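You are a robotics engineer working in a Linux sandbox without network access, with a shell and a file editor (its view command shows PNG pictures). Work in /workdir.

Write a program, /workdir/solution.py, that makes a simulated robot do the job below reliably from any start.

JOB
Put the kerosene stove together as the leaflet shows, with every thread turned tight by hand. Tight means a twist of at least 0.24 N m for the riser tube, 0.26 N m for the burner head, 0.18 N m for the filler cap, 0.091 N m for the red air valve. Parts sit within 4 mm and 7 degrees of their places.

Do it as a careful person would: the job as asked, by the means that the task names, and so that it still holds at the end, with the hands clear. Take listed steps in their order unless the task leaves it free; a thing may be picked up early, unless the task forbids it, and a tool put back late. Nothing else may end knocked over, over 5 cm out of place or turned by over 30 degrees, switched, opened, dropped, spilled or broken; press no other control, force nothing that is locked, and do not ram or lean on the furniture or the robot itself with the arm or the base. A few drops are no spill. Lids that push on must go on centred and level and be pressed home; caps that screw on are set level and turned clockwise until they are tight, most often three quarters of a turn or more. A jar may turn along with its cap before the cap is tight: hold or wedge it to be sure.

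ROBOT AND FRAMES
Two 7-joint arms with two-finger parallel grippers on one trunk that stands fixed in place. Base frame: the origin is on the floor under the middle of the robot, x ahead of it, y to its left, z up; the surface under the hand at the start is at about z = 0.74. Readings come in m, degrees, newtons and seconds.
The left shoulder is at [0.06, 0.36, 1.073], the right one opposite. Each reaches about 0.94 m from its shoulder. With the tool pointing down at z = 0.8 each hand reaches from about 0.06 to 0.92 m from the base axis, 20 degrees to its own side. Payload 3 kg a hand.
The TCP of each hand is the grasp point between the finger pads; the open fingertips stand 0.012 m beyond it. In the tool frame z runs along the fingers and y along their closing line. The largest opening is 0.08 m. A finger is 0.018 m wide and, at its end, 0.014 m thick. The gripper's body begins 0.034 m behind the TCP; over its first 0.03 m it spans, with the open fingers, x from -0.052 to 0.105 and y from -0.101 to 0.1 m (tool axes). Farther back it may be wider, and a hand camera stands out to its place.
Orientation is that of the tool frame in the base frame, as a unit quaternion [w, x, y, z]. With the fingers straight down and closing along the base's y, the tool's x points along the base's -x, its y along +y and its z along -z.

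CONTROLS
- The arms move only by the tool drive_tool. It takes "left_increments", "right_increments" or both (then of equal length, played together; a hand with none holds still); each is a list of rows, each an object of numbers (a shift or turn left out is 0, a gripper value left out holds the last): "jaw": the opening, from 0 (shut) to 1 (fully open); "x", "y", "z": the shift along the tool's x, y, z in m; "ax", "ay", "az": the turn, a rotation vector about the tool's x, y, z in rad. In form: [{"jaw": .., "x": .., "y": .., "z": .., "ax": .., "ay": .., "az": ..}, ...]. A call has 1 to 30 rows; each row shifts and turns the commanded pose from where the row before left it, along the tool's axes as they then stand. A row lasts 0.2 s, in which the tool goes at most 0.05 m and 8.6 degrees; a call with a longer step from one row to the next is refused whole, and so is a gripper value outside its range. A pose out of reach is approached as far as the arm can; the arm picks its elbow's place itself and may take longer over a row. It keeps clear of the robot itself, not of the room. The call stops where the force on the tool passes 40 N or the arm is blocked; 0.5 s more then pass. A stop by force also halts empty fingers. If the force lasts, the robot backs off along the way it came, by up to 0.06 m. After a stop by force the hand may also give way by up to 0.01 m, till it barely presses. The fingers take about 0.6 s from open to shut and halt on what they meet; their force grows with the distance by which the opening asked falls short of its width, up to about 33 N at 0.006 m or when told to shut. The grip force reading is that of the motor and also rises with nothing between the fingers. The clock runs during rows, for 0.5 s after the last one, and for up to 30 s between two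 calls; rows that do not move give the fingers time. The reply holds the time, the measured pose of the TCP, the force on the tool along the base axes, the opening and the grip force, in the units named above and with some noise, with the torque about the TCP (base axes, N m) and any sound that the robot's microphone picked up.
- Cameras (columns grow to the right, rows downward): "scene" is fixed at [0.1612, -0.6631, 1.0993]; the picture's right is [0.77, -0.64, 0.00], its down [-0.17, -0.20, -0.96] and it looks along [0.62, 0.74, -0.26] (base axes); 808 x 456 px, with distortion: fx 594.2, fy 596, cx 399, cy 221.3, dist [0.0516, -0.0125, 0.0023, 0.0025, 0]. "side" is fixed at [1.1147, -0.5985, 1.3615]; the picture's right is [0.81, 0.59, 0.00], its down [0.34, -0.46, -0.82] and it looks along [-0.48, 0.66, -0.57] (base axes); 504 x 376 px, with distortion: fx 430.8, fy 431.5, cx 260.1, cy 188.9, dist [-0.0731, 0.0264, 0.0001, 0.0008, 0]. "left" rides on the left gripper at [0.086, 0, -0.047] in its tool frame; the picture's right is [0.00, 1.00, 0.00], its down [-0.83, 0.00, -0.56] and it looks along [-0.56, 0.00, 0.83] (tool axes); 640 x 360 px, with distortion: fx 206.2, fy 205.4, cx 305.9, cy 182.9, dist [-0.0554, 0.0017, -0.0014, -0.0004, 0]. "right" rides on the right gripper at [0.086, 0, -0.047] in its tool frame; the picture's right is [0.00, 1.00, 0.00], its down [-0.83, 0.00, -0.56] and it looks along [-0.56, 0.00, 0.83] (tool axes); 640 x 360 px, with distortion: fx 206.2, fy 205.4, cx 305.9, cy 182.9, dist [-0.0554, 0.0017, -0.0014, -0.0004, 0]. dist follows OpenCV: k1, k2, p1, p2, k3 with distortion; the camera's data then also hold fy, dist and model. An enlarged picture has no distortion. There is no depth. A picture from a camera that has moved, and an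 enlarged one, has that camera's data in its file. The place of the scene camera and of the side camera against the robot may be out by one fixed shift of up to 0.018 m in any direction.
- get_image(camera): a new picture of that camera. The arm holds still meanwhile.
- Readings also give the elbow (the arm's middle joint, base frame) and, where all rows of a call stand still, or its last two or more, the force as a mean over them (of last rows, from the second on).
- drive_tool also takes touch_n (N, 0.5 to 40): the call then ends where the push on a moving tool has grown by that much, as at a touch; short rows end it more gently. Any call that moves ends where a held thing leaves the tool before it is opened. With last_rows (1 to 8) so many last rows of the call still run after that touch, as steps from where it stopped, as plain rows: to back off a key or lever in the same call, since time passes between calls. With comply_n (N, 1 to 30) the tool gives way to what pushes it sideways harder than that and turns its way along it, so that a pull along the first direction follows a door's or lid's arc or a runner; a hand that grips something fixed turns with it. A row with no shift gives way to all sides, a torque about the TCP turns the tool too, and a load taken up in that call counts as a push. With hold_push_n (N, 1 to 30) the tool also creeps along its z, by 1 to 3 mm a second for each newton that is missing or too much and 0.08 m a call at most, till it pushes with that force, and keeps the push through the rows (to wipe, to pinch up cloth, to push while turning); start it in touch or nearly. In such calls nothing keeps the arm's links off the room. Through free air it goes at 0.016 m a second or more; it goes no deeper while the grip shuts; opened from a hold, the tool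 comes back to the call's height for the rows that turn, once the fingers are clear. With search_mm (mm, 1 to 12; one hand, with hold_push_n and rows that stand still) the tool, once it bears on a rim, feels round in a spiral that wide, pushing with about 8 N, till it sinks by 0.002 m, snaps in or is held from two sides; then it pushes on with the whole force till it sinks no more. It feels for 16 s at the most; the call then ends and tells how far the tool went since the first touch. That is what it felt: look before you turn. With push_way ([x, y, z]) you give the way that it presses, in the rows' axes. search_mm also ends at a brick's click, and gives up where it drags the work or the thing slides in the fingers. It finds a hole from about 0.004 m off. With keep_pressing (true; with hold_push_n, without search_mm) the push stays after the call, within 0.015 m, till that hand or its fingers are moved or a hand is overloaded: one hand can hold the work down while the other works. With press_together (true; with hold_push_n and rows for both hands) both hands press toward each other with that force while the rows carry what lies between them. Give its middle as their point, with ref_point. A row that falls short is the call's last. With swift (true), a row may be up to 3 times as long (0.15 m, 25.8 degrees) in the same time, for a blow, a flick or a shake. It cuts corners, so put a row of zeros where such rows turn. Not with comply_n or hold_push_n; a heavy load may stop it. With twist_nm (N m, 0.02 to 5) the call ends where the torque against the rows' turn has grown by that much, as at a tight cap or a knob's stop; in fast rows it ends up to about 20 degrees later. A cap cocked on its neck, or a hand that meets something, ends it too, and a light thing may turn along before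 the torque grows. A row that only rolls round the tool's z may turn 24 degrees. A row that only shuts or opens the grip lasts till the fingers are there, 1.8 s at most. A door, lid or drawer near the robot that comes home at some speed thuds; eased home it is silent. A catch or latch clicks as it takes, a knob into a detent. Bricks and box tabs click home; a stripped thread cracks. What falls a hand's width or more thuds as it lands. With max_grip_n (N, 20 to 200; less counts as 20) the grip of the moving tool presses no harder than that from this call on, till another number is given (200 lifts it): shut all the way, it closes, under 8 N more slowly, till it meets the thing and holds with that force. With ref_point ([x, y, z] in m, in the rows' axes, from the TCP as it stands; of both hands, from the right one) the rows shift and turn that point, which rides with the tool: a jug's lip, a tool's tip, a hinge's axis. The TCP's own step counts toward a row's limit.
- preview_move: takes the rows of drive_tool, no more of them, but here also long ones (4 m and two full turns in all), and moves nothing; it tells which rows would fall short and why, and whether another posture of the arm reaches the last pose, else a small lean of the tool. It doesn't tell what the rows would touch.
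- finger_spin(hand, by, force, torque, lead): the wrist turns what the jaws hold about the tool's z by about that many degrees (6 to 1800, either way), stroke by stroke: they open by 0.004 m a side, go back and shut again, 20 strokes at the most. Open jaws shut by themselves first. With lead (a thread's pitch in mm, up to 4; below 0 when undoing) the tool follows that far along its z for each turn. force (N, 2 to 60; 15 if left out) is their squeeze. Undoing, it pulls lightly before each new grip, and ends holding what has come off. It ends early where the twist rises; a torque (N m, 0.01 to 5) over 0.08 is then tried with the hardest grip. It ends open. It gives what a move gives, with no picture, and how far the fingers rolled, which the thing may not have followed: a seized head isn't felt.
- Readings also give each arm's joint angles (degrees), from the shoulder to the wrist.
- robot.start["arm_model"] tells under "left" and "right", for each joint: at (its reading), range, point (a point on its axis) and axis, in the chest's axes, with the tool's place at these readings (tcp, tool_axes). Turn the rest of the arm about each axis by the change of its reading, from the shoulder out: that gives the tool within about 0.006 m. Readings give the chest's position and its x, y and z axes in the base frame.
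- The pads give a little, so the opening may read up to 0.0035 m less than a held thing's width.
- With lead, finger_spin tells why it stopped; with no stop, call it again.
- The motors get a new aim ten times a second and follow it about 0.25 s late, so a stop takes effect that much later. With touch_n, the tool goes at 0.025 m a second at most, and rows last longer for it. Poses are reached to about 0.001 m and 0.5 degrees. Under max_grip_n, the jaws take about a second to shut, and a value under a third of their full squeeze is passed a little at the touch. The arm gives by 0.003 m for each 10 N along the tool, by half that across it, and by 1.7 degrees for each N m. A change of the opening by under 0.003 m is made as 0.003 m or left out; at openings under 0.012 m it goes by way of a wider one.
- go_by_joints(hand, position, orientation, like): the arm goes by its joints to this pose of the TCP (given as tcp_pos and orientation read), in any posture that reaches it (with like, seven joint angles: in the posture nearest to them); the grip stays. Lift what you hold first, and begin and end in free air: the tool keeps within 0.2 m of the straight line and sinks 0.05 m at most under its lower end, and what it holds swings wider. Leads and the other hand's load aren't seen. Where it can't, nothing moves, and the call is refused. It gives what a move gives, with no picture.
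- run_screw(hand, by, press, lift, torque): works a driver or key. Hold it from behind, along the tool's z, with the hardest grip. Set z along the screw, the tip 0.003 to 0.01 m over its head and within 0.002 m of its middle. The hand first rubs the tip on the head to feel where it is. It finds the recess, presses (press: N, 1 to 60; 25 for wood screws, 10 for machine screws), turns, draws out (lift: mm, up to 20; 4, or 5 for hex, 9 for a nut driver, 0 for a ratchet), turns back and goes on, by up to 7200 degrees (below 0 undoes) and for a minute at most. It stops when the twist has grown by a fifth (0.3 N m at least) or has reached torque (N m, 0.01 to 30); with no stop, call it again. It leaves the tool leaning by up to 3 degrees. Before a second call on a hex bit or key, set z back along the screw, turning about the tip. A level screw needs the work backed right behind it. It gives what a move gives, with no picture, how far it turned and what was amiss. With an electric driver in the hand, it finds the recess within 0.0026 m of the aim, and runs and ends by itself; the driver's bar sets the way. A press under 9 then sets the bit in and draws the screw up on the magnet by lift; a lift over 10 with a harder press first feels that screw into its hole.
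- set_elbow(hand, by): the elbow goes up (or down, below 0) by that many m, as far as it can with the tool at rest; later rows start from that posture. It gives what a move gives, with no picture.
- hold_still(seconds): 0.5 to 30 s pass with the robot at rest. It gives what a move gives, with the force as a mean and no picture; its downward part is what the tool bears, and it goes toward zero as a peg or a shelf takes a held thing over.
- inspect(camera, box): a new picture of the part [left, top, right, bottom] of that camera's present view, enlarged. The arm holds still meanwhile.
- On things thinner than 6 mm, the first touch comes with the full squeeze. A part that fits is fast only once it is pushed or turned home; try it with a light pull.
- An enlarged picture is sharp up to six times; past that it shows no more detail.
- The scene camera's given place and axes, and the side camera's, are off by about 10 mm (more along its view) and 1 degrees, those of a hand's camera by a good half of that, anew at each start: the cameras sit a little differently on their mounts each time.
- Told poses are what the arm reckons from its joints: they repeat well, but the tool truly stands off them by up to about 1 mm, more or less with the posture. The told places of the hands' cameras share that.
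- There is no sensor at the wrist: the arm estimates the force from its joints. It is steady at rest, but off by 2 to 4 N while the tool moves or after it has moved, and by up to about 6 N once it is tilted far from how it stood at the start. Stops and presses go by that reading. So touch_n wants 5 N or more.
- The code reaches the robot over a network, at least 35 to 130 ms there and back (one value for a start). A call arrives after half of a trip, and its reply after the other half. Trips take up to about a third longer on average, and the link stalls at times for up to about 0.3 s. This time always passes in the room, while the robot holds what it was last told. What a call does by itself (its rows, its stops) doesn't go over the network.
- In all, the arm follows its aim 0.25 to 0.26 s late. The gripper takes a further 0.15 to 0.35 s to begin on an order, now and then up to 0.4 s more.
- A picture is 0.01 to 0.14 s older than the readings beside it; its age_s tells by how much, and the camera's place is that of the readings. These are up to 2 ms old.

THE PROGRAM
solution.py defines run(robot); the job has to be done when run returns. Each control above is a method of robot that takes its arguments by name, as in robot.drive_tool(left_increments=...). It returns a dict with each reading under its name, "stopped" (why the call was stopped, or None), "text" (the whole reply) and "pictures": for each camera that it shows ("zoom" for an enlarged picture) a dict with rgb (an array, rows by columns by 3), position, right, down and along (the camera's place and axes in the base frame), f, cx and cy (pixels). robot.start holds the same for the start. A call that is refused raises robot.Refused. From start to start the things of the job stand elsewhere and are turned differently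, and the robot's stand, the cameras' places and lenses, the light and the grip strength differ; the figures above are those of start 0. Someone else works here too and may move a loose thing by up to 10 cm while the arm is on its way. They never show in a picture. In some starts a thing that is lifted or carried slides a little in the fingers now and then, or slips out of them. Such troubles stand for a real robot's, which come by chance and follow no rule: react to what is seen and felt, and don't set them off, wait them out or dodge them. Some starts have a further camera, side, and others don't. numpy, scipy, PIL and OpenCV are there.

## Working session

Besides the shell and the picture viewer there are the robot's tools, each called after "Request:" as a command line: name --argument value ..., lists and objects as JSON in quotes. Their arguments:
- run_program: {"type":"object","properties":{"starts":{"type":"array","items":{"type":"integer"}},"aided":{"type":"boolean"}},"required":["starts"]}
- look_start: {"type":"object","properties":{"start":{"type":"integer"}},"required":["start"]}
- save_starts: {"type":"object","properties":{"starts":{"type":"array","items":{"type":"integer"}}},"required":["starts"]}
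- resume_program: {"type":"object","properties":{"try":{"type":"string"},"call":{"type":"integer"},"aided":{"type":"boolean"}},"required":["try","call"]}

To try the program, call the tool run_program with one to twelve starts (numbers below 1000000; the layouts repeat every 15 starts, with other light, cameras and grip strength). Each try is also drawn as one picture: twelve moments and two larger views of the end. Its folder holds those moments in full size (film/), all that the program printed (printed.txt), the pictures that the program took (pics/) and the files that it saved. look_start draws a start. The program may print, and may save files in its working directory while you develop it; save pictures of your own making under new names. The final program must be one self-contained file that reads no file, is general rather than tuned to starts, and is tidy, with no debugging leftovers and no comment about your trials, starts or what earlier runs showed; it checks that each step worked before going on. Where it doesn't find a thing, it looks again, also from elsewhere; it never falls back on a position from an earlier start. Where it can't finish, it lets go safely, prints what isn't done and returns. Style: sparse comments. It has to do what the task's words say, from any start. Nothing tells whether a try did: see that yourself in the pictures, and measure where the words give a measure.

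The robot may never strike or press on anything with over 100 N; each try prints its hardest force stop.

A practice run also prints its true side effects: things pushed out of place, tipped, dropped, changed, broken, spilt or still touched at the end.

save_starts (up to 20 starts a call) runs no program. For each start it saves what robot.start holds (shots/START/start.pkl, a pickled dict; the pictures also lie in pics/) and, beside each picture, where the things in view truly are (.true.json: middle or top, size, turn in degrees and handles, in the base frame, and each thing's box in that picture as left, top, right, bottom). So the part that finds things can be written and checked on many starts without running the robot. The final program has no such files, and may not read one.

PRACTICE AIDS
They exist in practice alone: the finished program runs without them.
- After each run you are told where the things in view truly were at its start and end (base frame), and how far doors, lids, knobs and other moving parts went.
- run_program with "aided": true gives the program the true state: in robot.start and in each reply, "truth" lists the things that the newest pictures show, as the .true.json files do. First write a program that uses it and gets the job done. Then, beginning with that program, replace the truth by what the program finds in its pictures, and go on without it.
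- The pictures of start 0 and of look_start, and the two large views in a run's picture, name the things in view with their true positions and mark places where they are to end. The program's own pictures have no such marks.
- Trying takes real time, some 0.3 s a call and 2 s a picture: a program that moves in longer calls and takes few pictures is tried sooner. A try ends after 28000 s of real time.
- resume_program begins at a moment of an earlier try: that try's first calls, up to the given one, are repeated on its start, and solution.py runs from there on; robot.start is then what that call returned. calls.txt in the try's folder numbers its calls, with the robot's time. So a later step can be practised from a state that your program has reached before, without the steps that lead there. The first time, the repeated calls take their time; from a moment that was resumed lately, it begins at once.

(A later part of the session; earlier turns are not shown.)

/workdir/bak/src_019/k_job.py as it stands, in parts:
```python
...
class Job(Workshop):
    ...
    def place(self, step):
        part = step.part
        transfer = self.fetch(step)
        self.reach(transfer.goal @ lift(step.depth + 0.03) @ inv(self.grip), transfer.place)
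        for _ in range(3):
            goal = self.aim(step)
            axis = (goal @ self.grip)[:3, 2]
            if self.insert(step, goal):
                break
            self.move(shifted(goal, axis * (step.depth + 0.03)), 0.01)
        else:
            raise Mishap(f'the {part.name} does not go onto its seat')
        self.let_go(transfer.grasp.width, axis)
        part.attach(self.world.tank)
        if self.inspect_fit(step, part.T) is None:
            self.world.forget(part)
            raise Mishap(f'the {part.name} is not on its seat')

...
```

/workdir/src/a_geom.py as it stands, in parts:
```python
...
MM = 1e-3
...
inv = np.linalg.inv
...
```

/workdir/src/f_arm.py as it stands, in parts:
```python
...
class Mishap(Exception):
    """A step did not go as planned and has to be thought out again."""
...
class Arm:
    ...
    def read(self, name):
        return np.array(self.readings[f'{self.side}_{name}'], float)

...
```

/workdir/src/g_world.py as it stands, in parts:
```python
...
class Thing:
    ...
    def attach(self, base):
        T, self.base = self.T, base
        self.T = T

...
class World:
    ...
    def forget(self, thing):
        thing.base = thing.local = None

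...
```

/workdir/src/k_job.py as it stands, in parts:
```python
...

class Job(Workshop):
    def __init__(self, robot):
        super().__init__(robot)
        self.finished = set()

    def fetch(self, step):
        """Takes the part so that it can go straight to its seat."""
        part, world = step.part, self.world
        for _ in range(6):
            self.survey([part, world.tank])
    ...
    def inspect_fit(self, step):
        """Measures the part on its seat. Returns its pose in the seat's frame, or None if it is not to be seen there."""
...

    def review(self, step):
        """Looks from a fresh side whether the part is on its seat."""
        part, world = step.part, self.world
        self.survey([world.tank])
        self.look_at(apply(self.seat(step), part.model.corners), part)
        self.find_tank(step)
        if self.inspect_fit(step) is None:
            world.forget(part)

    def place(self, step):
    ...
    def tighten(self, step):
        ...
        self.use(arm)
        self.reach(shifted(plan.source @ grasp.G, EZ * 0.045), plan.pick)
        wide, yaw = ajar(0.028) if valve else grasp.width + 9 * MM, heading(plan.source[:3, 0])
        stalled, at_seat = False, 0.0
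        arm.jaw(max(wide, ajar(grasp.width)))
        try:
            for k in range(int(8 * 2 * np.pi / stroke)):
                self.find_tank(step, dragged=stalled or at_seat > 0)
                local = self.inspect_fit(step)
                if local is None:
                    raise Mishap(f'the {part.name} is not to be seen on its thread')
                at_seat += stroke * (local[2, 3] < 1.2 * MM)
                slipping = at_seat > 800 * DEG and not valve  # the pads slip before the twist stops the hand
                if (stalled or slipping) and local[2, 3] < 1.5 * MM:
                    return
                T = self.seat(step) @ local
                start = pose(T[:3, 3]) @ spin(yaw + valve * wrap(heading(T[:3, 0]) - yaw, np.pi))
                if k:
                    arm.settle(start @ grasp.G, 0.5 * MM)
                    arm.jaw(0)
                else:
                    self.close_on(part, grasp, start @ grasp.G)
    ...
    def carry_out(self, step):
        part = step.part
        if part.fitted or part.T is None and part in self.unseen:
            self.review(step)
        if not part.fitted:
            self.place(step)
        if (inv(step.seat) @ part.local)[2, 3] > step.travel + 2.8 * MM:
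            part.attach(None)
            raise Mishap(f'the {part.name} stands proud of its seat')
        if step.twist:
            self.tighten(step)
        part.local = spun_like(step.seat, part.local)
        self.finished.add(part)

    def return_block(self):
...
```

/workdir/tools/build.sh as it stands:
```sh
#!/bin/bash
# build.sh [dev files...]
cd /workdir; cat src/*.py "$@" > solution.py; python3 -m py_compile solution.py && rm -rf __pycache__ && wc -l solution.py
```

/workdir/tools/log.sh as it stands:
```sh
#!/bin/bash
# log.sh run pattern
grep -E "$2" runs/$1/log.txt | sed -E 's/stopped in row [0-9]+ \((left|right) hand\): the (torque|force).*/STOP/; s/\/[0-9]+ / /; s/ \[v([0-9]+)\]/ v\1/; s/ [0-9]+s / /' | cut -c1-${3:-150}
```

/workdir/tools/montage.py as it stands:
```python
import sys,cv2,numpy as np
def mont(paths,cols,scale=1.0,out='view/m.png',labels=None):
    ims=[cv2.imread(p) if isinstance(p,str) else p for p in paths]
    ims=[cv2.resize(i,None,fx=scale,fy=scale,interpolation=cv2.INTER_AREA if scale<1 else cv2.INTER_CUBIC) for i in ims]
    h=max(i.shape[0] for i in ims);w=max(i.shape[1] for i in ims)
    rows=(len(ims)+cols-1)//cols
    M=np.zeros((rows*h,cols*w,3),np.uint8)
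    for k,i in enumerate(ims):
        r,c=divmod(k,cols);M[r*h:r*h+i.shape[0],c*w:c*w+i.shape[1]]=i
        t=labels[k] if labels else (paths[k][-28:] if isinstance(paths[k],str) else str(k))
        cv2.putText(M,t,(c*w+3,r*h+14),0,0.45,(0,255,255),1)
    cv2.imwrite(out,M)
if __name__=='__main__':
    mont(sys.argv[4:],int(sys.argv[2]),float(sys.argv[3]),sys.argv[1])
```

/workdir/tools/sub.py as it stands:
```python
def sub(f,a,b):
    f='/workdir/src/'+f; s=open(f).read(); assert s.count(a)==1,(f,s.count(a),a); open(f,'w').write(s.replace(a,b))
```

```bash
cd /workdir; tools/log.sh 024_start45 '' 170 | grep -v twist | head -50;  tools/log.sh 024_start45 'twist|tighten' 100 | tail -32
```

```text
#247 CHECKPOINT carry_out air valve 
#247 take air valve left 1.84 pitch -90 [0. 8.2 13.5] lean 2 90 goal [614.31 8.25 856.13] 0 
#254 measure air valve 0.6 0.96 [0.13 -0.23 -0.23] [588.66 395.03 746.75] v1
#256 at grasp [0.2 -0.24 -0.33] [0.4 -1.2 -0.7] 
#258 table -0.6 [0.4 -1.6 -0.4] 
#259 gripped 27.2 27.7 31.6 [0.4 -1.4 -0.2] 
#267 in hand air valve 0.47 0.47 [0.95 0.09 -0.43] [0.01 1.83 -0.63] v2
#269 tank 0.6 [-1.53 -0.15 -0.78] [-0.22 0.41 0.08] [655.26 42.24 739.19] v3
#274 above [-0.14 -0.19 -0.62] [-0.4 1.6 -0.2] 
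#276 inserted 0.5 [0.03 -0.25 0.48] [0. 2. 1.1] 
#281 fitted air valve 0.51 0.64 [-0.95 -0.5 6.19] 1.1 v4
#281 MISHAP the air valve stands proud of its seat 
#281 take air valve left 1.0 pitch 0 [0. 0. 15.7] lean 0 0 goal [613.65 8.5 855.78] 0 
#290 measure air valve 0.41 0.73 [0.26 2.59 0.51] [613.9 11.13 859.68] v5
#292 at grasp [0.04 0.18 -0.33] [1.2 -1.6 3.1] 
#293 gripped 11.2 11.6 32.3 [1.4 -1.6 3. ] 
#295 slipped air valve 2.7 
#295 MISHAP the air valve has turned in the fingers 
#299 in hand air valve 0.23 0.43 [0.54 -0.23 4.38] [-0.05 5.48 -0.01] v6
#301 set down 2.9 [1.2 0.3 -0.1] 
#306 measure air valve 0.52 0.84 [2.12 0.21 1.96] [752.39 405.04 741.96] v7
#306 take air valve left 0.77 pitch 0 [0. 0. 12.7] lean 0 0 goal [613.65 8.5 855.78] 0 
#313 measure air valve 0.47 0.94 [3.48 0.36 1.38] [755.9 405.39 743.34] v8
#315 at grasp [0.19 0.02 -1.09] [0. 1.4 -2. ] 
#318 table -0.5 [-1. 0.8 -1.6] 
#319 gripped 11.6 11.6 31.9 [-1.1 0.7 -1.6] 
#326 in hand air valve 0.54 0.54 [-2. 0.14 2.85] [0.08 -0.36 0. ] v9
#328 tank 0.59 [-1.9 0.6 0.72] [0.03 -0.12 -1.32] [653.36 42.85 739.92] v10
#333 above [-0.88 -0.53 0.73] [0.9 0.1 -0.1] 
#335 inserted -0.3 [-0.1 0.2 -0.29] [0.3 0.5 -0.2] 
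#340 fitted air valve 0.47 0.75 [-0.13 -0.47 2.76] 2.3 v11
#340 CHECKPOINT tighten air valve 
#340 tighten air valve left 0.96 180 [0. 0. 14.2] 
#346 tank 0.6 [-0.23 -0.25 0.03] [-0.02 0.01 -0.07] [653.13 42.59 739.94] v12
#347 fitted air valve 0.46 0.75 [-0.41 -0.52 3.44] 1.0 v13
#350 at grasp [-0.39 0.32 -0.99] [-0.2 0.9 -0.5] 
#353 gripped 11.2 11.6 31.9 [0.9 -0.3 -0.8] 
#363 tank 0.59 [0.32 0.02 0.39] [0.08 -0.18 -0.03] [653.46 42.62 740.33] v14
#364 fitted air valve 0.4 0.73 [0.41 0.1 2.09] 0.5 v15
#377 tank 0.58 [0.09 0.11 -0.52] [0.06 0.04 -0.02] [653.55 42.72 739.81] v16
#378 fitted air valve 0.39 0.71 [0.42 -0. 1.83] 1.3 v17
#390 tank 0.58 [-0.1 -0.25 0.21] [-0.02 0.01 -0.01] [653.45 42.47 740.02] v18
#391 fitted air valve 0.39 0.69 [0.24 -0.17 1.54] 0.7 v19
#400 tank 0.59 [-0.01 0.13 0.15] [0.03 -0. 0.01] [653.45 42.6 740.18] v20
#401 fitted air valve 0.43 0.7 [0.35 -0.2 1.04] 0.8 v21
#409 dragged? 0.63 0.63 0.042403198955599915 
#409 tank 0.59 [0.17 -0.06 -0.12] [-0.02 0. 0.06] [653.61 42.55 740.06] v22
#410 fitted air valve 0.39 0.69 [0.37 -0.14 0.79] 1.7 v23
#430 dragged? 0.64 0.64 -0.04630563210342066 
#430 tank 0.6 [-0.24 -0.16 0.1 ] [0. -0.01 0.03] [653.37 42.38 740.16] v24
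#425 twist 117 -0.2 [-6.4 4.6 8.1] 0.07 11.2 None 
#434 twist 34 -0.2 [0.5 1.8 -2.2] -0.07 10.9 STOP
#437 twist 1 0.0 [0.5 0.5 -2.9] 0.05 10.9 STOP
#440 twist 1 0.1 [-0.1 0.1 -3.1] 0.05 10.9 STOP
#443 twist 1 0.0 [0.1 -1. -2.1] 0.22 10.9 STOP
#580 CHECKPOINT tighten riser tube 
#580 tighten riser tube left 0.66 90 [0. 0. 25.4] 
#593 twist 16 -0.1 [0.9 -1.3 -1.6] 0.27 25.2 STOP
#596 twist 12 0.0 [0.8 -0.8 -0.8] -0.04 25.2 None 
#597 twist 62 -0.1 [-6.3 3.9 5.1] 0.04 25.2 None 
#608 twist 90 -0.7 [-1.8 3.9 6.4] 0.18 25.2 None 
#617 twist 90 -0.2 [-1. 4.9 5.6] -0.1 25.2 None 
#629 twist 55 -0.6 [0.1 0.5 -0.1] 0.08 25.2 STOP
#632 twist 12 0.0 [0.5 1.8 -2. ] 0.04 25.2 None 
#633 twist 23 -0.1 [-1.5 3.8 6.4] -0.05 25.2 None 
#645 twist 90 -0.3 [-3.3 1.5 6.5] 0.1 25.2 None 
#656 twist 90 0.0 [-6.3 5.4 7.8] 0.13 25.2 None 
#667 twist 46 -0.2 [-0.2 -0.3 0.1] 0.12 25.2 STOP
#670 twist 12 0.0 [0.6 0.8 -0.3] -0.04 25.2 None 
#671 twist 32 -0.4 [-5.8 5.2 6.7] 0.07 25.2 None 
#680 twist 90 -0.3 [-2.2 4.3 6.7] 0.05 25.2 None 
#689 twist 90 -0.4 [-5.4 2.6 5.2] -0.04 25.2 None 
#700 twist 90 -0.3 [-6.3 3.1 4.3] -0.04 25.2 None 
#709 twist 90 -0.3 [-5.9 2.4 4.5] 0.0 25.2 None 
#721 twist 87 -0.2 [1.6 0.8 0.2] -0.13 24.8 STOP
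#724 twist 1 0.0 [1. 0.8 -1.1] -0.09 24.8 STOP
#727 twist 5 0.0 [0.3 0.4 -0.3] -0.01 24.8 STOP
#739 twist 1 -0.1 [1. -0.1 -1.8] -0.14 25.2 STOP
#742 twist 1 0.0 [0.7 0.6 -1.7] -0.05 25.2 STOP
#745 twist 1 0.0 [0.4 -0.2 -1.1] -0.08 25.2 STOP
#748 twist 1 0.0 [1. -1.1 -1.5] 0.08 25.2 STOP
#749 twist 9 -0.5 [-2.1 1.6 5.2] 0.33 25.2 None 
```

```bash
cd /workdir; python3 tools/montage.py view/m.png 3 0.8 runs/024_start45/v/{2,3,4,5,6,11}.jpg
```

```text
(no output)
```

View /workdir/view/m.png

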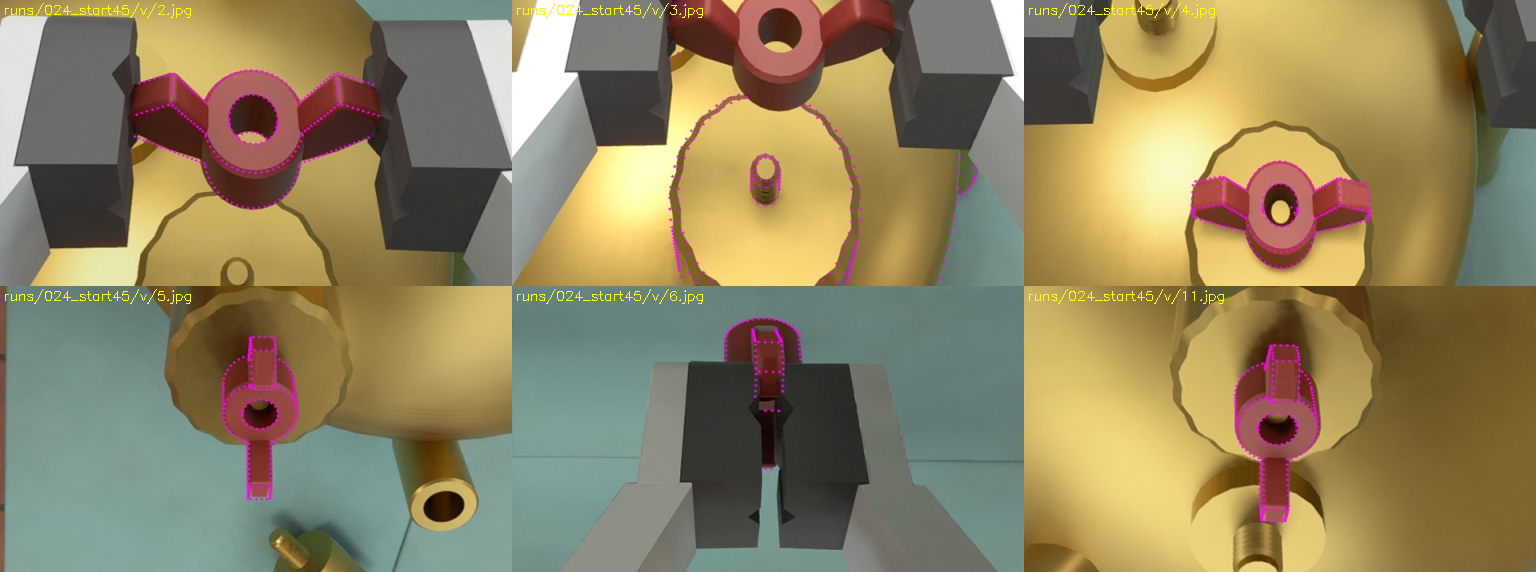

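```bash
cd /workdir; cat > /tmp/e.py <<'E'
exec(open('tools/sub.py').read())
sub('k_job.py','''    def review(self, step):''','''    def check_fit(self, step):
        local = self.inspect_fit(step)
        if local is None or local[2, 3] > step.travel + PROUD:
            raise Mishap(f'the {step.part.name} is not to be seen down on its seat')
        return local

    def review(self, step):''')
sub('k_job.py','''        if self.inspect_fit(step) is None:
            world.forget(part)
''','''        local = self.inspect_fit(step)
        if local is None:
            world.forget(part)
        elif local[2, 3] > step.travel + PROUD:
            part.attach(None)
''')
sub('k_job.py','''        if self.inspect_fit(step) is None:
            raise Mishap(f'the {part.name} is not to be seen on its seat')
''','''        part.attach(self.world.tank)
''')
sub('k_job.py','''                local = self.inspect_fit(step)
                if local is None:
                    raise Mishap(f'the {part.name} is not to be seen on its thread')
''','''                local = self.check_fit(step)
''')
sub('k_job.py','''        if (inv(step.seat) @ part.local)[2, 3] > step.travel + 2.8 * MM:
            part.attach(None)
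            raise Mishap(f'the {part.name} stands proud of its seat')
        if step.twist:
            self.tighten(step)
''','''        if step.twist:
            self.tighten(step)
        else:
            self.check_fit(step)
''')
sub('k_job.py','''class Job(Workshop):
''','''PROUD = 2.8 * MM  # a part that stands higher than this is put on anew


class Job(Workshop):
''')
E
python3 /tmp/e.py; tools/build.sh dev/rec.py dev/probe.py; cp -r src bak/src_025
```

```text
2190 solution.py
```

Request:
run_program --starts '[49,53,54,55,56,58,51,57]' --aided true

```text
start 49: the program ran to its end; ended at 2119 s after 1352 calls; force stops 0; side effects: none; picture: runs/025_start49/film.png
truly, at the start (base frame, m): stove tank middle [0.661, 0.106, 0.798], turned -89.0 degrees; fuel strainer middle [0.696, 0.362, 0.751], turned -28.0 degrees; pump plunger middle [0.729, -0.266, 0.772], turned 8.0 degrees; copper spirit cup middle [0.727, -0.36, 0.746], turned 50.0 degrees; inner flame cap middle [0.661, -0.077, 0.747], turned 74.0 degrees; outer flame cap middle [0.842, 0.199, 0.753], turned 95.0 degrees; wind guard middle [0.591, -0.22, 0.757], turned 178.0 degrees; stove leg middle [0.841, -0.104, 0.828], turned -98.0 degrees; stove leg middle [0.834, -0.149, 0.828], turned -98.0 degrees; stove leg middle [0.828, -0.193, 0.828], turned -98.0 degrees; pan ring middle [0.849, 0.457, 0.747], turned -66.0 degrees; filler cap middle [0.845, 0.13, 0.756], turned -2.0 degrees; red air valve middle [0.694, 0.259, 0.746], turned -124.0 degrees; riser tube middle [0.659, -0.134, 0.753], turned -48.0 degrees; burner head middle [0.883, 0.003, 0.77], turned 129.0 degrees; parts block middle [0.826, -0.203, 0.753], turned -98.0 degrees
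truly, at the end (base frame, m): stove tank middle [0.66, 0.107, 0.798], turned -89.0 degrees; fuel strainer middle [0.642, 0.153, 0.837], turned -56.0 degrees; pump plunger middle [0.629, 0.033, 0.85], turned -86.0 degrees; copper spirit cup middle [0.67, 0.107, 0.86], turned -75.0 degrees; inner flame cap middle [0.67, 0.106, 0.915], turned 84.0 degrees; outer flame cap middle [0.67, 0.106, 0.915], turned 22.0 degrees; wind guard middle [0.67, 0.108, 0.908], turned -45.0 degrees; stove leg middle [0.714, 0.032, 0.868], turned -33.0 degrees; stove leg middle [0.711, 0.184, 0.868], turned -168.0 degrees; stove leg middle [0.581, 0.105, 0.868], turned -99.0 degrees; pan ring middle [0.657, 0.107, 0.947], turned -89.0 degrees; filler cap middle [0.641, 0.153, 0.845], turned 89.0 degrees; red air valve middle [0.641, 0.153, 0.861], turned -93.0 degrees; riser tube middle [0.669, 0.107, 0.849], turned -144.0 degrees; burner head middle [0.669, 0.107, 0.888], turned -17.0 degrees
Mishap: the riser tube slipped out of the fingers.
Mishap: the riser tube slipped out of the fingers.
Mishap: the grip on the spirit cup failed.
Mishap: something on the table has moved.
Mishap: the burner head does not come tight.
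Mishap: the fingers met something beside the outer flame cap.
Mishap: the pan ring slipped out of the fingers.
Mishap: the fingers met something beside the pan ring.
The stove is put together.

start 53: the program ran to its end; ended at 2491 s after 1590 calls; force stops 0; side effects: none; picture: runs/025_start53/film.png
truly, at the start (base frame, m): stove tank middle [0.8, 0.077, 0.798], turned -177.0 degrees; fuel strainer middle [0.576, -0.018, 0.751], turned -105.0 degrees; pump plunger middle [0.919, -0.319, 0.772], turned 53.0 degrees; copper spirit cup middle [0.656, -0.027, 0.746], turned 35.0 degrees; inner flame cap middle [0.636, 0.165, 0.747], turned -48.0 degrees; outer flame cap middle [0.604, -0.211, 0.753], turned -51.0 degrees; wind guard middle [0.893, -0.232, 0.757], turned -74.0 degrees; stove leg middle [0.725, -0.139, 0.828], turned -97.0 degrees; stove leg middle [0.72, -0.183, 0.828], turned -97.0 degrees; stove leg middle [0.714, -0.228, 0.828], turned -97.0 degrees; pan ring middle [0.772, 0.4, 0.747], turned 16.0 degrees; filler cap middle [0.657, 0.228, 0.756], turned 45.0 degrees; red air valve middle [0.591, 0.336, 0.746], turned -16.0 degrees; riser tube middle [0.725, 0.205, 0.753], turned 176.0 degrees; burner head middle [0.87, -0.104, 0.77], turned -99.0 degrees; parts block middle [0.713, -0.238, 0.753], turned -97.0 degrees
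truly, at the end (base frame, m): stove tank middle [0.69, 0.013, 0.798], turned -141.0 degrees; fuel strainer middle [0.716, 0.056, 0.837], turned 143.0 degrees; pump plunger middle [0.613, -0.007, 0.85], turned 55.0 degrees; copper spirit cup middle [0.695, 0.007, 0.86], turned -22.0 degrees; inner flame cap middle [0.696, 0.007, 0.915], turned 141.0 degrees; outer flame cap middle [0.696, 0.006, 0.915], turned 139.0 degrees; wind guard middle [0.696, 0.005, 0.908], turned -65.0 degrees; stove leg middle [0.664, -0.076, 0.868], turned -127.0 degrees; stove leg middle [0.783, 0.019, 0.868], turned -22.0 degrees; stove leg middle [0.64, 0.074, 0.868], turned -141.0 degrees; pan ring middle [0.691, -0.006, 0.947], turned -21.0 degrees; filler cap middle [0.715, 0.056, 0.845], turned -103.0 degrees; red air valve middle [0.715, 0.056, 0.861], turned -22.0 degrees; riser tube middle [0.696, 0.006, 0.849], turned -141.0 degrees; burner head middle [0.696, 0.006, 0.888], turned 119.0 degrees
Mishap: the burner head does not come tight.
Mishap: the burner head does not come tight.
Mishap: the leg 1 is not where it should be.
Mishap: the leg 1 is not where it should be.
The stove is put together.

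start 54: the program ran to its end; ended at 2017 s after 1327 calls; force stops 0; side effects: none; picture: runs/025_start54/film.png
truly, at the start (base frame, m): stove tank middle [0.658, 0.142, 0.798], turned 176.0 degrees; fuel strainer middle [0.605, 0.566, 0.751], turned 168.0 degrees; pump plunger middle [0.885, -0.126, 0.772], turned -78.0 degrees; copper spirit cup middle [0.804, 0.128, 0.746], turned -17.0 degrees; inner flame cap middle [0.681, -0.023, 0.747], turned -36.0 degrees; outer flame cap middle [0.618, -0.009, 0.753], turned -108.0 degrees; wind guard middle [0.688, -0.204, 0.757], turned 95.0 degrees; stove leg middle [0.811, -0.007, 0.828], turned -98.0 degrees; stove leg middle [0.805, -0.052, 0.828], turned -98.0 degrees; stove leg middle [0.799, -0.096, 0.828], turned -98.0 degrees; pan ring middle [0.802, 0.556, 0.747], turned 87.0 degrees; filler cap middle [0.841, 0.224, 0.756], turned -171.0 degrees; red air valve middle [0.614, 0.318, 0.746], turned -146.0 degrees; riser tube middle [0.762, 0.296, 0.753], turned 23.0 degrees; burner head middle [0.904, 0.073, 0.77], turned -38.0 degrees; parts block middle [0.798, -0.106, 0.753], turned -98.0 degrees
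truly, at the end (base frame, m): stove tank middle [0.654, 0.142, 0.798], turned -170.0 degrees; fuel strainer middle [0.697, 0.167, 0.837], turned -61.0 degrees; pump plunger middle [0.577, 0.161, 0.85], turned 81.0 degrees; copper spirit cup middle [0.655, 0.133, 0.86], turned -22.0 degrees; inner flame cap middle [0.657, 0.133, 0.915], turned 154.0 degrees; outer flame cap middle [0.655, 0.133, 0.915], turned 23.0 degrees; wind guard middle [0.655, 0.133, 0.908], turned 90.0 degrees; stove leg middle [0.589, 0.076, 0.868], turned -170.0 degrees; stove leg middle [0.739, 0.103, 0.868], turned 176.0 degrees; stove leg middle [0.641, 0.22, 0.868], turned -169.0 degrees; pan ring middle [0.647, 0.126, 0.947], turned -50.0 degrees; filler cap middle [0.697, 0.168, 0.845], turned 19.0 degrees; red air valve middle [0.697, 0.168, 0.861], turned -21.0 degrees; riser tube middle [0.656, 0.133, 0.849], turned -103.0 degrees; burner head middle [0.656, 0.133, 0.888], turned -150.0 degrees
Mishap: the burner head does not come tight.
The stove is put together.

start 55: the program ran to its end; ended at 450 s after 282 calls; force stops 0; side effects: gal air valve is still touched; picture: runs/025_start55/film.png
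truly, at the start (base frame, m): stove tank middle [0.704, 0.174, 0.798], turned 97.0 degrees; fuel strainer middle [0.664, -0.056, 0.751], turned -69.0 degrees; pump plunger middle [0.779, -0.201, 0.772], turned -77.0 degrees; copper spirit cup middle [0.63, 0.007, 0.746], turned -162.0 degrees; inner flame cap middle [0.889, -0.09, 0.747], turned 23.0 degrees; outer flame cap middle [0.631, -0.213, 0.753], turned 141.0 degrees; wind guard middle [0.776, -0.002, 0.757], turned 105.0 degrees; stove leg middle [0.82, -0.095, 0.828], turned -90.0 degrees; stove leg middle [0.82, -0.14, 0.828], turned -90.0 degrees; stove leg middle [0.82, -0.185, 0.828], turned -90.0 degrees; pan ring middle [0.809, 0.469, 0.747], turned 152.0 degrees; filler cap middle [0.641, 0.335, 0.756], turned -171.0 degrees; red air valve middle [0.601, 0.42, 0.746], turned 120.0 degrees; riser tube middle [0.865, 0.214, 0.753], turned 51.0 degrees; burner head middle [0.72, -0.345, 0.77], turned 157.0 degrees; parts block middle [0.82, -0.195, 0.753], turned -90.0 degrees
truly, at the end (base frame, m): stove tank middle [0.706, 0.166, 0.798], turned 98.0 degrees; fuel strainer middle [0.729, 0.122, 0.837], turned -75.0 degrees; pump plunger middle [0.779, -0.201, 0.772], turned -77.0 degrees; copper spirit cup middle [0.63, 0.007, 0.746], turned -162.0 degrees; inner flame cap middle [0.889, -0.09, 0.747], turned 23.0 degrees; outer flame cap middle [0.631, -0.213, 0.753], turned 141.0 degrees; wind guard middle [0.776, -0.002, 0.757], turned 105.0 degrees; stove leg middle [0.82, -0.095, 0.828], turned -90.0 degrees; stove leg middle [0.82, -0.14, 0.828], turned -90.0 degrees; stove leg middle [0.82, -0.185, 0.828], turned -90.0 degrees; pan ring middle [0.809, 0.469, 0.747], turned 152.0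 degrees; filler cap middle [0.73, 0.122, 0.845], turned 42.0 degrees; red air valve middle [0.73, 0.128, 0.897], turned 157.0 degrees; riser tube middle [0.865, 0.214, 0.753], turned 51.0 degrees; burner head middle [0.72, -0.345, 0.77], turned 157.0 degrees; kerosene stove leaflet middle [1.062, -0.009, 0.873], turned -102.0 degrees
Mishap: something on the table has moved.
Mishap: the air valve does not go onto its seat.
Mishap: there is no place to put the air valve.
Mishap: there is no place to put the air valve.
Mishap: there is no place to put the air valve.
Mishap: there is no place to put the air valve.
Mishap: there is no place to put the air valve.
Mishap: there is no place to put the air valve.
Not done: air valve, plunger, riser tube, spirit cup, burner head, inner flame cap, outer flame cap, wind guard, leg 1, leg 2, leg 3, pan ring.

start 56: the program ran to its end; ended at 1931 s after 1246 calls; force stops 0; side effects: none; picture: runs/025_start56/film.png
truly, at the start (base frame, m): stove tank middle [0.705, -0.051, 0.798], turned -92.0 degrees; fuel strainer middle [0.668, 0.197, 0.751], turned 66.0 degrees; pump plunger middle [0.726, -0.225, 0.772], turned -87.0 degrees; copper spirit cup middle [0.672, -0.491, 0.746], turned 44.0 degrees; inner flame cap middle [0.841, -0.185, 0.747], turned 151.0 degrees; outer flame cap middle [0.928, -0.303, 0.753], turned -3.0 degrees; wind guard middle [0.641, -0.245, 0.757], turned 104.0 degrees; stove leg middle [0.821, -0.259, 0.828], turned -85.0 degrees; stove leg middle [0.825, -0.304, 0.828], turned -85.0 degrees; stove leg middle [0.829, -0.349, 0.828], turned -85.0 degrees; pan ring middle [0.792, 0.169, 0.747], turned 180.0 degrees; filler cap middle [0.755, 0.35, 0.756], turned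 -106.0 degrees; red air valve middle [0.645, 0.276, 0.746], turned 93.0 degrees; riser tube middle [0.572, 0.06, 0.753], turned -109.0 degrees; burner head middle [0.665, -0.347, 0.77], turned 88.0 degrees; parts block middle [0.83, -0.359, 0.753], turned -85.0 degrees
truly, at the end (base frame, m): stove tank middle [0.701, -0.046, 0.798], turned -92.0 degrees; fuel strainer middle [0.685, 0.0, 0.837], turned 124.0 degrees; pump plunger middle [0.665, -0.118, 0.85], turned 163.0 degrees; copper spirit cup middle [0.709, -0.047, 0.86], turned -124.0 degrees; inner flame cap middle [0.71, -0.046, 0.915], turned -136.0 degrees; outer flame cap middle [0.71, -0.047, 0.915], turned -81.0 degrees; wind guard middle [0.711, -0.047, 0.908], turned 102.0 degrees; stove leg middle [0.75, -0.125, 0.868], turned -59.0 degrees; stove leg middle [0.756, 0.028, 0.868], turned -58.0 degrees; stove leg middle [0.621, -0.043, 0.868], turned -62.0 degrees; pan ring middle [0.716, -0.037, 0.947], turned 148.0 degrees; filler cap middle [0.684, 0.001, 0.845], turned -178.0 degrees; red air valve middle [0.684, 0.001, 0.861], turned -25.0 degrees; riser tube middle [0.71, -0.047, 0.849], turned -74.0 degrees; burner head middle [0.71, -0.047, 0.888], turned 167.0 degrees
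Mishap: the burner head does not come tight.
The stove is put together.

start 58: the program ran to its end; ended at 2057 s after 1327 calls; force stops 0; side effects: none; picture: runs/025_start58/film.png
truly, at the start (base frame, m): stove tank middle [0.729, 0.013, 0.798], turned -1.0 degrees; fuel strainer middle [0.595, 0.378, 0.751], turned -62.0 degrees; pump plunger middle [0.884, -0.054, 0.772], turned 16.0 degrees; copper spirit cup middle [0.591, -0.031, 0.746], turned -172.0 degrees; inner flame cap middle [0.716, -0.12, 0.747], turned 173.0 degrees; outer flame cap middle [0.923, -0.266, 0.753], turned -26.0 degrees; wind guard middle [0.634, -0.299, 0.757], turned -151.0 degrees; stove leg middle [0.82, -0.195, 0.828], turned -90.0 degrees; stove leg middle [0.82, -0.24, 0.828], turned -90.0 degrees; stove leg middle [0.82, -0.285, 0.828], turned -90.0 degrees; pan ring middle [0.811, 0.255, 0.747], turned -28.0 degrees; filler cap middle [0.651, 0.329, 0.756], turned -34.0 degrees; red air valve middle [0.602, 0.238, 0.746], turned -28.0 degrees; riser tube middle [0.604, -0.193, 0.753], turned 109.0 degrees; burner head middle [0.743, -0.3, 0.77], turned 151.0 degrees
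truly, at the end (base frame, m): stove tank middle [0.722, -0.001, 0.798], turned -17.0 degrees; fuel strainer middle [0.672, -0.004, 0.837], turned -140.0 degrees; pump plunger middle [0.782, -0.053, 0.85], turned -47.0 degrees; copper spirit cup middle [0.724, 0.009, 0.86], turned 156.0 degrees; inner flame cap middle [0.725, 0.009, 0.915], turned 127.0 degrees; outer flame cap middle [0.725, 0.008, 0.915], turned 92.0 degrees; wind guard middle [0.725, 0.008, 0.908], turned -94.0 degrees; stove leg middle [0.81, 0.028, 0.868], turned -62.0 degrees; stove leg middle [0.665, 0.072, 0.868], turned -50.0 degrees; stove leg middle [0.699, -0.076, 0.868], turned -50.0 degrees; pan ring middle [0.722, -0.004, 0.947], turned -17.0 degrees; filler cap middle [0.672, -0.004, 0.845], turned -115.0 degrees; red air valve middle [0.672, -0.004, 0.861], turned 88.0 degrees; riser tube middle [0.724, 0.008, 0.849], turned 87.0 degrees; burner head middle [0.724, 0.008, 0.888], turned -79.0 degrees
Mishap: the burner head does not come tight.
Mishap: the burner head does not come tight.
The stove is put together.

start 51: the program ran to its end; ended at 1427 s after 904 calls; force stops 0; side effects: none; picture: runs/025_start51/film.png
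truly, at the start (base frame, m): stove tank middle [0.618, 0.041, 0.796], turned 164.0 degrees; fuel strainer middle [0.599, 0.281, 0.751], turned 13.0 degrees; pump plunger middle [0.951, -0.335, 0.772], turned -61.0 degrees; copper spirit cup middle [0.607, -0.371, 0.746], turned 113.0 degrees; inner flame cap middle [0.837, 0.069, 0.747], turned -144.0 degrees; outer flame cap middle [0.706, -0.185, 0.753], turned 36.0 degrees; wind guard middle [0.603, -0.227, 0.757], turned 114.0 degrees; stove leg middle [0.792, -0.077, 0.828], turned -68.0 degrees; stove leg middle [0.809, -0.119, 0.828], turned -68.0 degrees; stove leg middle [0.826, -0.161, 0.828], turned -68.0 degrees; pan ring middle [0.75, 0.283, 0.747], turned 86.0 degrees; filler cap middle [0.832, 0.133, 0.756], turned 59.0 degrees; red air valve middle [0.618, 0.42, 0.746], turned 97.0 degrees; riser tube middle [0.701, -0.272, 0.753], turned -52.0 degrees; burner head middle [0.841, -0.358, 0.77], turned 75.0 degrees
truly, at the end (base frame, m): stove tank middle [0.671, 0.014, 0.798], turned 165.0 degrees; fuel strainer middle [0.721, 0.018, 0.837], turned -92.0 degrees; pump plunger middle [0.609, 0.065, 0.85], turned -132.0 degrees; copper spirit cup middle [0.669, 0.006, 0.86], turned 6.0 degrees; inner flame cap middle [0.837, 0.069, 0.747], turned -144.0 degrees; outer flame cap middle [0.706, -0.185, 0.753], turned 36.0 degrees; wind guard middle [0.603, -0.227, 0.757], turned 114.0 degrees; stove leg middle [0.792, -0.077, 0.828], turned -68.0 degrees; stove leg middle [0.809, -0.119, 0.828], turned -68.0 degrees; stove leg middle [0.826, -0.161, 0.828], turned -68.0 degrees; pan ring middle [0.75, 0.283, 0.747], turned 86.0 degrees; filler cap middle [0.721, 0.019, 0.845], turned -82.0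 degrees; red air valve middle [0.721, 0.019, 0.861], turned -8.0 degrees; riser tube middle [0.669, 0.005, 0.849], turned -99.0 degrees; burner head middle [0.669, 0.005, 0.887], turned -147.0 degrees
Mishap: the burner head does not come tight.
Mishap: the fingers met something beside the inner flame cap.
Mishap: the arm was stopped: stopped in row 3 (left hand): the arm was blocked (forearm on something outside); the commanded pose is now the measured one.
Mishap: the fingers met something beside the inner flame cap.
Mishap: the fingers met something beside the inner flame cap.
Not done: inner flame cap, outer flame cap, wind guard, leg 1, leg 2, leg 3, pan ring.

start 57: the program ran to its end; ended at 1533 s after 985 calls; force stops 0; side effects: none; picture: runs/025_start57/film.png
truly, at the start (base frame, m): stove tank middle [0.663, -0.158, 0.798], turned 96.0 degrees; fuel strainer middle [0.711, -0.029, 0.751], turned -63.0 degrees; pump plunger middle [0.805, -0.156, 0.772], turned -23.0 degrees; copper spirit cup middle [0.587, -0.339, 0.746], turned 98.0 degrees; inner flame cap middle [0.878, -0.097, 0.747], turned 131.0 degrees; outer flame cap middle [0.687, -0.404, 0.753], turned 26.0 degrees; wind guard middle [0.697, -0.56, 0.757], turned -79.0 degrees; stove leg middle [0.819, -0.293, 0.828], turned -90.0 degrees; stove leg middle [0.819, -0.338, 0.828], turned -90.0 degrees; stove leg middle [0.819, -0.383, 0.828], turned -90.0 degrees; pan ring middle [0.697, 0.257, 0.747], turned 79.0 degrees; filler cap middle [0.617, 0.063, 0.756], turned -1.0 degrees; red air valve middle [0.826, 0.122, 0.746], turned 100.0 degrees; riser tube middle [0.663, -0.323, 0.753], turned 152.0 degrees; burner head middle [0.956, -0.391, 0.77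], turned -49.0 degrees
truly, at the end (base frame, m): stove tank middle [0.664, -0.159, 0.798], turned 96.0 degrees; pump plunger middle [0.69, -0.084, 0.85], turned -155.0 degrees; copper spirit cup middle [0.655, -0.159, 0.86], turned 111.0 degrees; inner flame cap middle [0.878, -0.097, 0.747], turned 131.0 degrees; outer flame cap middle [0.687, -0.404, 0.753], turned 26.0 degrees; wind guard middle [0.697, -0.56, 0.757], turned -79.0 degrees; stove leg middle [0.822, -0.293, 0.828], turned -90.0 degrees; stove leg middle [0.822, -0.338, 0.828], turned -89.0 degrees; stove leg middle [0.822, -0.383, 0.828], turned -92.0 degrees; pan ring middle [0.697, 0.257, 0.747], turned 79.0 degrees; filler cap middle [0.687, -0.204, 0.845], turned -21.0 degrees; red air valve middle [0.687, -0.204, 0.861], turned 153.0 degrees; riser tube middle [0.655, -0.16, 0.849], turned -169.0 degrees; burner head middle [0.655, -0.16, 0.887], turned -121.0 degrees
Mishap: the burner head does not come tight.
Mishap: the inner flame cap cannot be reached.
Mishap: the inner flame cap cannot be reached.
Mishap: the inner flame cap cannot be reached.
Mishap: the inner flame cap cannot be reached.
Not done: inner flame cap, outer flame cap, wind guard, leg 1, leg 2, leg 3, pan ring.
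```

```bash
cd /workdir; tools/log.sh 025_start58 'twist|tighten|fitted burner|MISHAP|STOP drive' 110 | sed -n '/tighten burner/,$p' | head -75 | cut -c1-100
```

```text
#577 CHECKPOINT tighten burner head 
#577 tighten burner head right 0.57 180 [0. 0. 46.2] 
#584 fitted burner head 0.53 0.9 [0.79 -0.53 4.1 ] 0.3 v73
#589 twist 180 -0.7 [-4.2 1.8 5.7] 0.01 46.2 None 
#596 fitted burner head 0.56 0.88 [0.45 -0.41 3.88] 0.5 v76
#601 twist 180 -0.7 [-3.9 1.4 5.4] -0.12 45.9 None 
#607 fitted burner head 0.56 0.89 [0.49 -0.39 3.82] 0.5 v78
#613 twist 180 -0.8 [-4.9 1.4 5.4] 0.01 46.2 None 
#619 fitted burner head 0.56 0.88 [0.43 -0.4 3.62] 0.5 v80
#625 twist 180 -0.5 [0. 0.5 6.3] -0.02 46.2 None 
#631 fitted burner head 0.56 0.89 [0.47 -0.37 3.54] 0.5 v82
#637 twist 180 -0.8 [-0.2 1. 7. ] 0.16 45.6 None 
#643 fitted burner head 0.55 0.88 [0.5 -0.36 3.51] 0.5 v84
#649 twist 180 -0.5 [-5.2 1.2 4.6] 0.02 45.6 None 
#655 fitted burner head 0.55 0.89 [0.45 -0.36 3.43] 0.5 v86
#661 twist 180 -0.7 [-6.8 -1.9 5.9] 0.01 46.2 None 
#667 fitted burner head 0.56 0.88 [0.42 -0.37 3.31] 0.5 v88
#673 twist 180 -0.8 [-6. -1.7 5.7] 0.07 46.2 None 
#679 fitted burner head 0.56 0.88 [0.45 -0.39 3.23] 0.5 v90
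#684 twist 180 -0.5 [-3.6 1.8 6.4] -0.02 46.2 None 
#690 fitted burner head 0.57 0.88 [0.43 -0.36 3.1 ] 0.5 v92
#696 twist 180 -0.8 [-1.6 0.9 7. ] 0.06 45.9 None 
#702 fitted burner head 0.55 0.86 [0.45 -0.33 3.01] 0.5 v94
#708 twist 180 -0.4 [-2.3 -0.1 6. ] 0.1 45.9 None 
#714 fitted burner head 0.55 0.88 [0.49 -0.33 2.95] 0.5 v96
#720 twist 180 -0.7 [-7. 0.7 5.4] 0.02 46.2 None 
#726 fitted burner head 0.57 0.89 [0.39 -0.54 2.96] 0.5 v98
#732 twist 180 -0.9 [-5.6 1. 6.4] -0.01 46.2 None 
#738 fitted burner head 0.55 0.88 [0.43 -0.36 2.77] 0.5 v100
#744 twist 180 -0.7 [-5.1 1.6 6.3] 0.07 45.9 None 
#750 fitted burner head 0.57 0.87 [0.53 -0.34 2.63] 0.5 v102
#756 twist 180 -0.8 [-6.5 0.6 6.1] 0.16 46.2 None 
#762 fitted burner head 0.55 0.88 [0.51 -0.26 2.61] 0.5 v104
#768 twist 180 -0.5 [-2.4 1.2 6.8] 0.08 46.2 None 
#772 MISHAP the burner head does not come tight 
#780 fitted burner head 0.61 0.92 [0.19 -0.45 2.97] 0.3 v106
#780 CHECKPOINT tighten burner head 
#780 tighten burner head right 0.57 180 [0. 0. 46.2] 
#787 fitted burner head 0.53 0.91 [0.77 -0.62 2.85] 0.3 v108
#792 twist 180 -0.7 [-4.4 2. 6.2] -0.11 45.6 None 
#798 fitted burner head 0.56 0.89 [0.45 -0.37 2.43] 0.5 v110
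#804 twist 180 -0.8 [-2.3 6.3 5. ] -0.03 45.6 None 
#810 fitted burner head 0.54 0.88 [0.37 -0.39 2.44] 0.5 v112
#816 twist 180 -0.7 [-3.6 1.9 4.6] 0.03 45.9 None 
#822 fitted burner head 0.55 0.88 [0.45 -0.33 2.26] 0.5 v114
#828 twist 180 -1.0 [-2.4 2.9 6.7] 0.09 46.2 None 
#834 fitted burner head 0.55 0.89 [0.4 -0.35 2.19] 0.5 v116
#840 twist 180 -0.7 [-3.7 1.4 7.5] 0.06 46.2 None 
#846 fitted burner head 0.56 0.89 [0.42 -0.38 1.95] 0.5 v118
#852 twist 180 -0.8 [1.7 5.2 7.9] -0.01 45.9 None 
#858 fitted burner head 0.54 0.87 [0.45 -0.34 1.81] 0.5 v120
#864 twist 180 -0.8 [-3. -2.8 4.5] 0.05 45.6 None 
#870 fitted burner head 0.54 0.89 [0.48 -0.34 1.77] 0.5 v122
#876 twist 180 -0.5 [-3.7 1. 6.1] 0.01 46.2 None 
#882 fitted burner head 0.56 0.88 [0.41 -0.35 1.71] 0.5 v124
#888 twist 180 -0.7 [-3.7 -0.7 5.8] 0.02 45.9 None 
#894 fitted burner head 0.54 0.88 [0.45 -0.36 1.59] 0.5 v126
#900 twist 180 -1.1 [-4.9 0.7 5.1] -0.08 46.2 None 
#906 fitted burner head 0.54 0.89 [0.43 -0.32 1.56] 0.5 v128
#912 twist 180 -0.6 [-2.4 5. 6.3] -0.03 45.9 None 
#918 fitted burner head 0.55 0.88 [0.54 -0.28 1.56] 0.5 v130
#924 twist 179 -0.6 [-4. 2.2 4.2] 0.01 45.6 None 
#930 fitted burner head 0.54 0.87 [0.52 -0.29 1.47] 0.6 v132
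#935 twist 180 -0.8 [-2.1 0.8 6.9] 0.12 45.6 None 
#941 fitted burner head 0.54 0.89 [0.59 -0.32 1.45] 0.5 v134
#946 twist 180 -0.7 [-5. 1.5 7.4] -0.08 46.2 None 
#952 fitted burner head 0.55 0.88 [0.51 -0.3 1.37] 0.6 v136
#958 twist 180 -0.7 [-2.7 2.9 7.2] -0.06 45.9 None 
#964 fitted burner head 0.55 0.89 [0.61 -0.3 1.29] 0.5 v138
#970 twist 180 -1.0 [-6. 1.8 8.5] -0.07 46.2 None 
#974 MISHAP the burner head does not come tight 
#982 fitted burner head 0.61 0.91 [0.28 -0.32 1.81] 0.3 v140
#982 CHECKPOINT tighten burner head 
#982 tighten burner head right 0.57 180 [0. 0. 46.2] 
#989 fitted burner head 0.53 0.91 [0.89 -0.6 1.46] 0.3 v142
```

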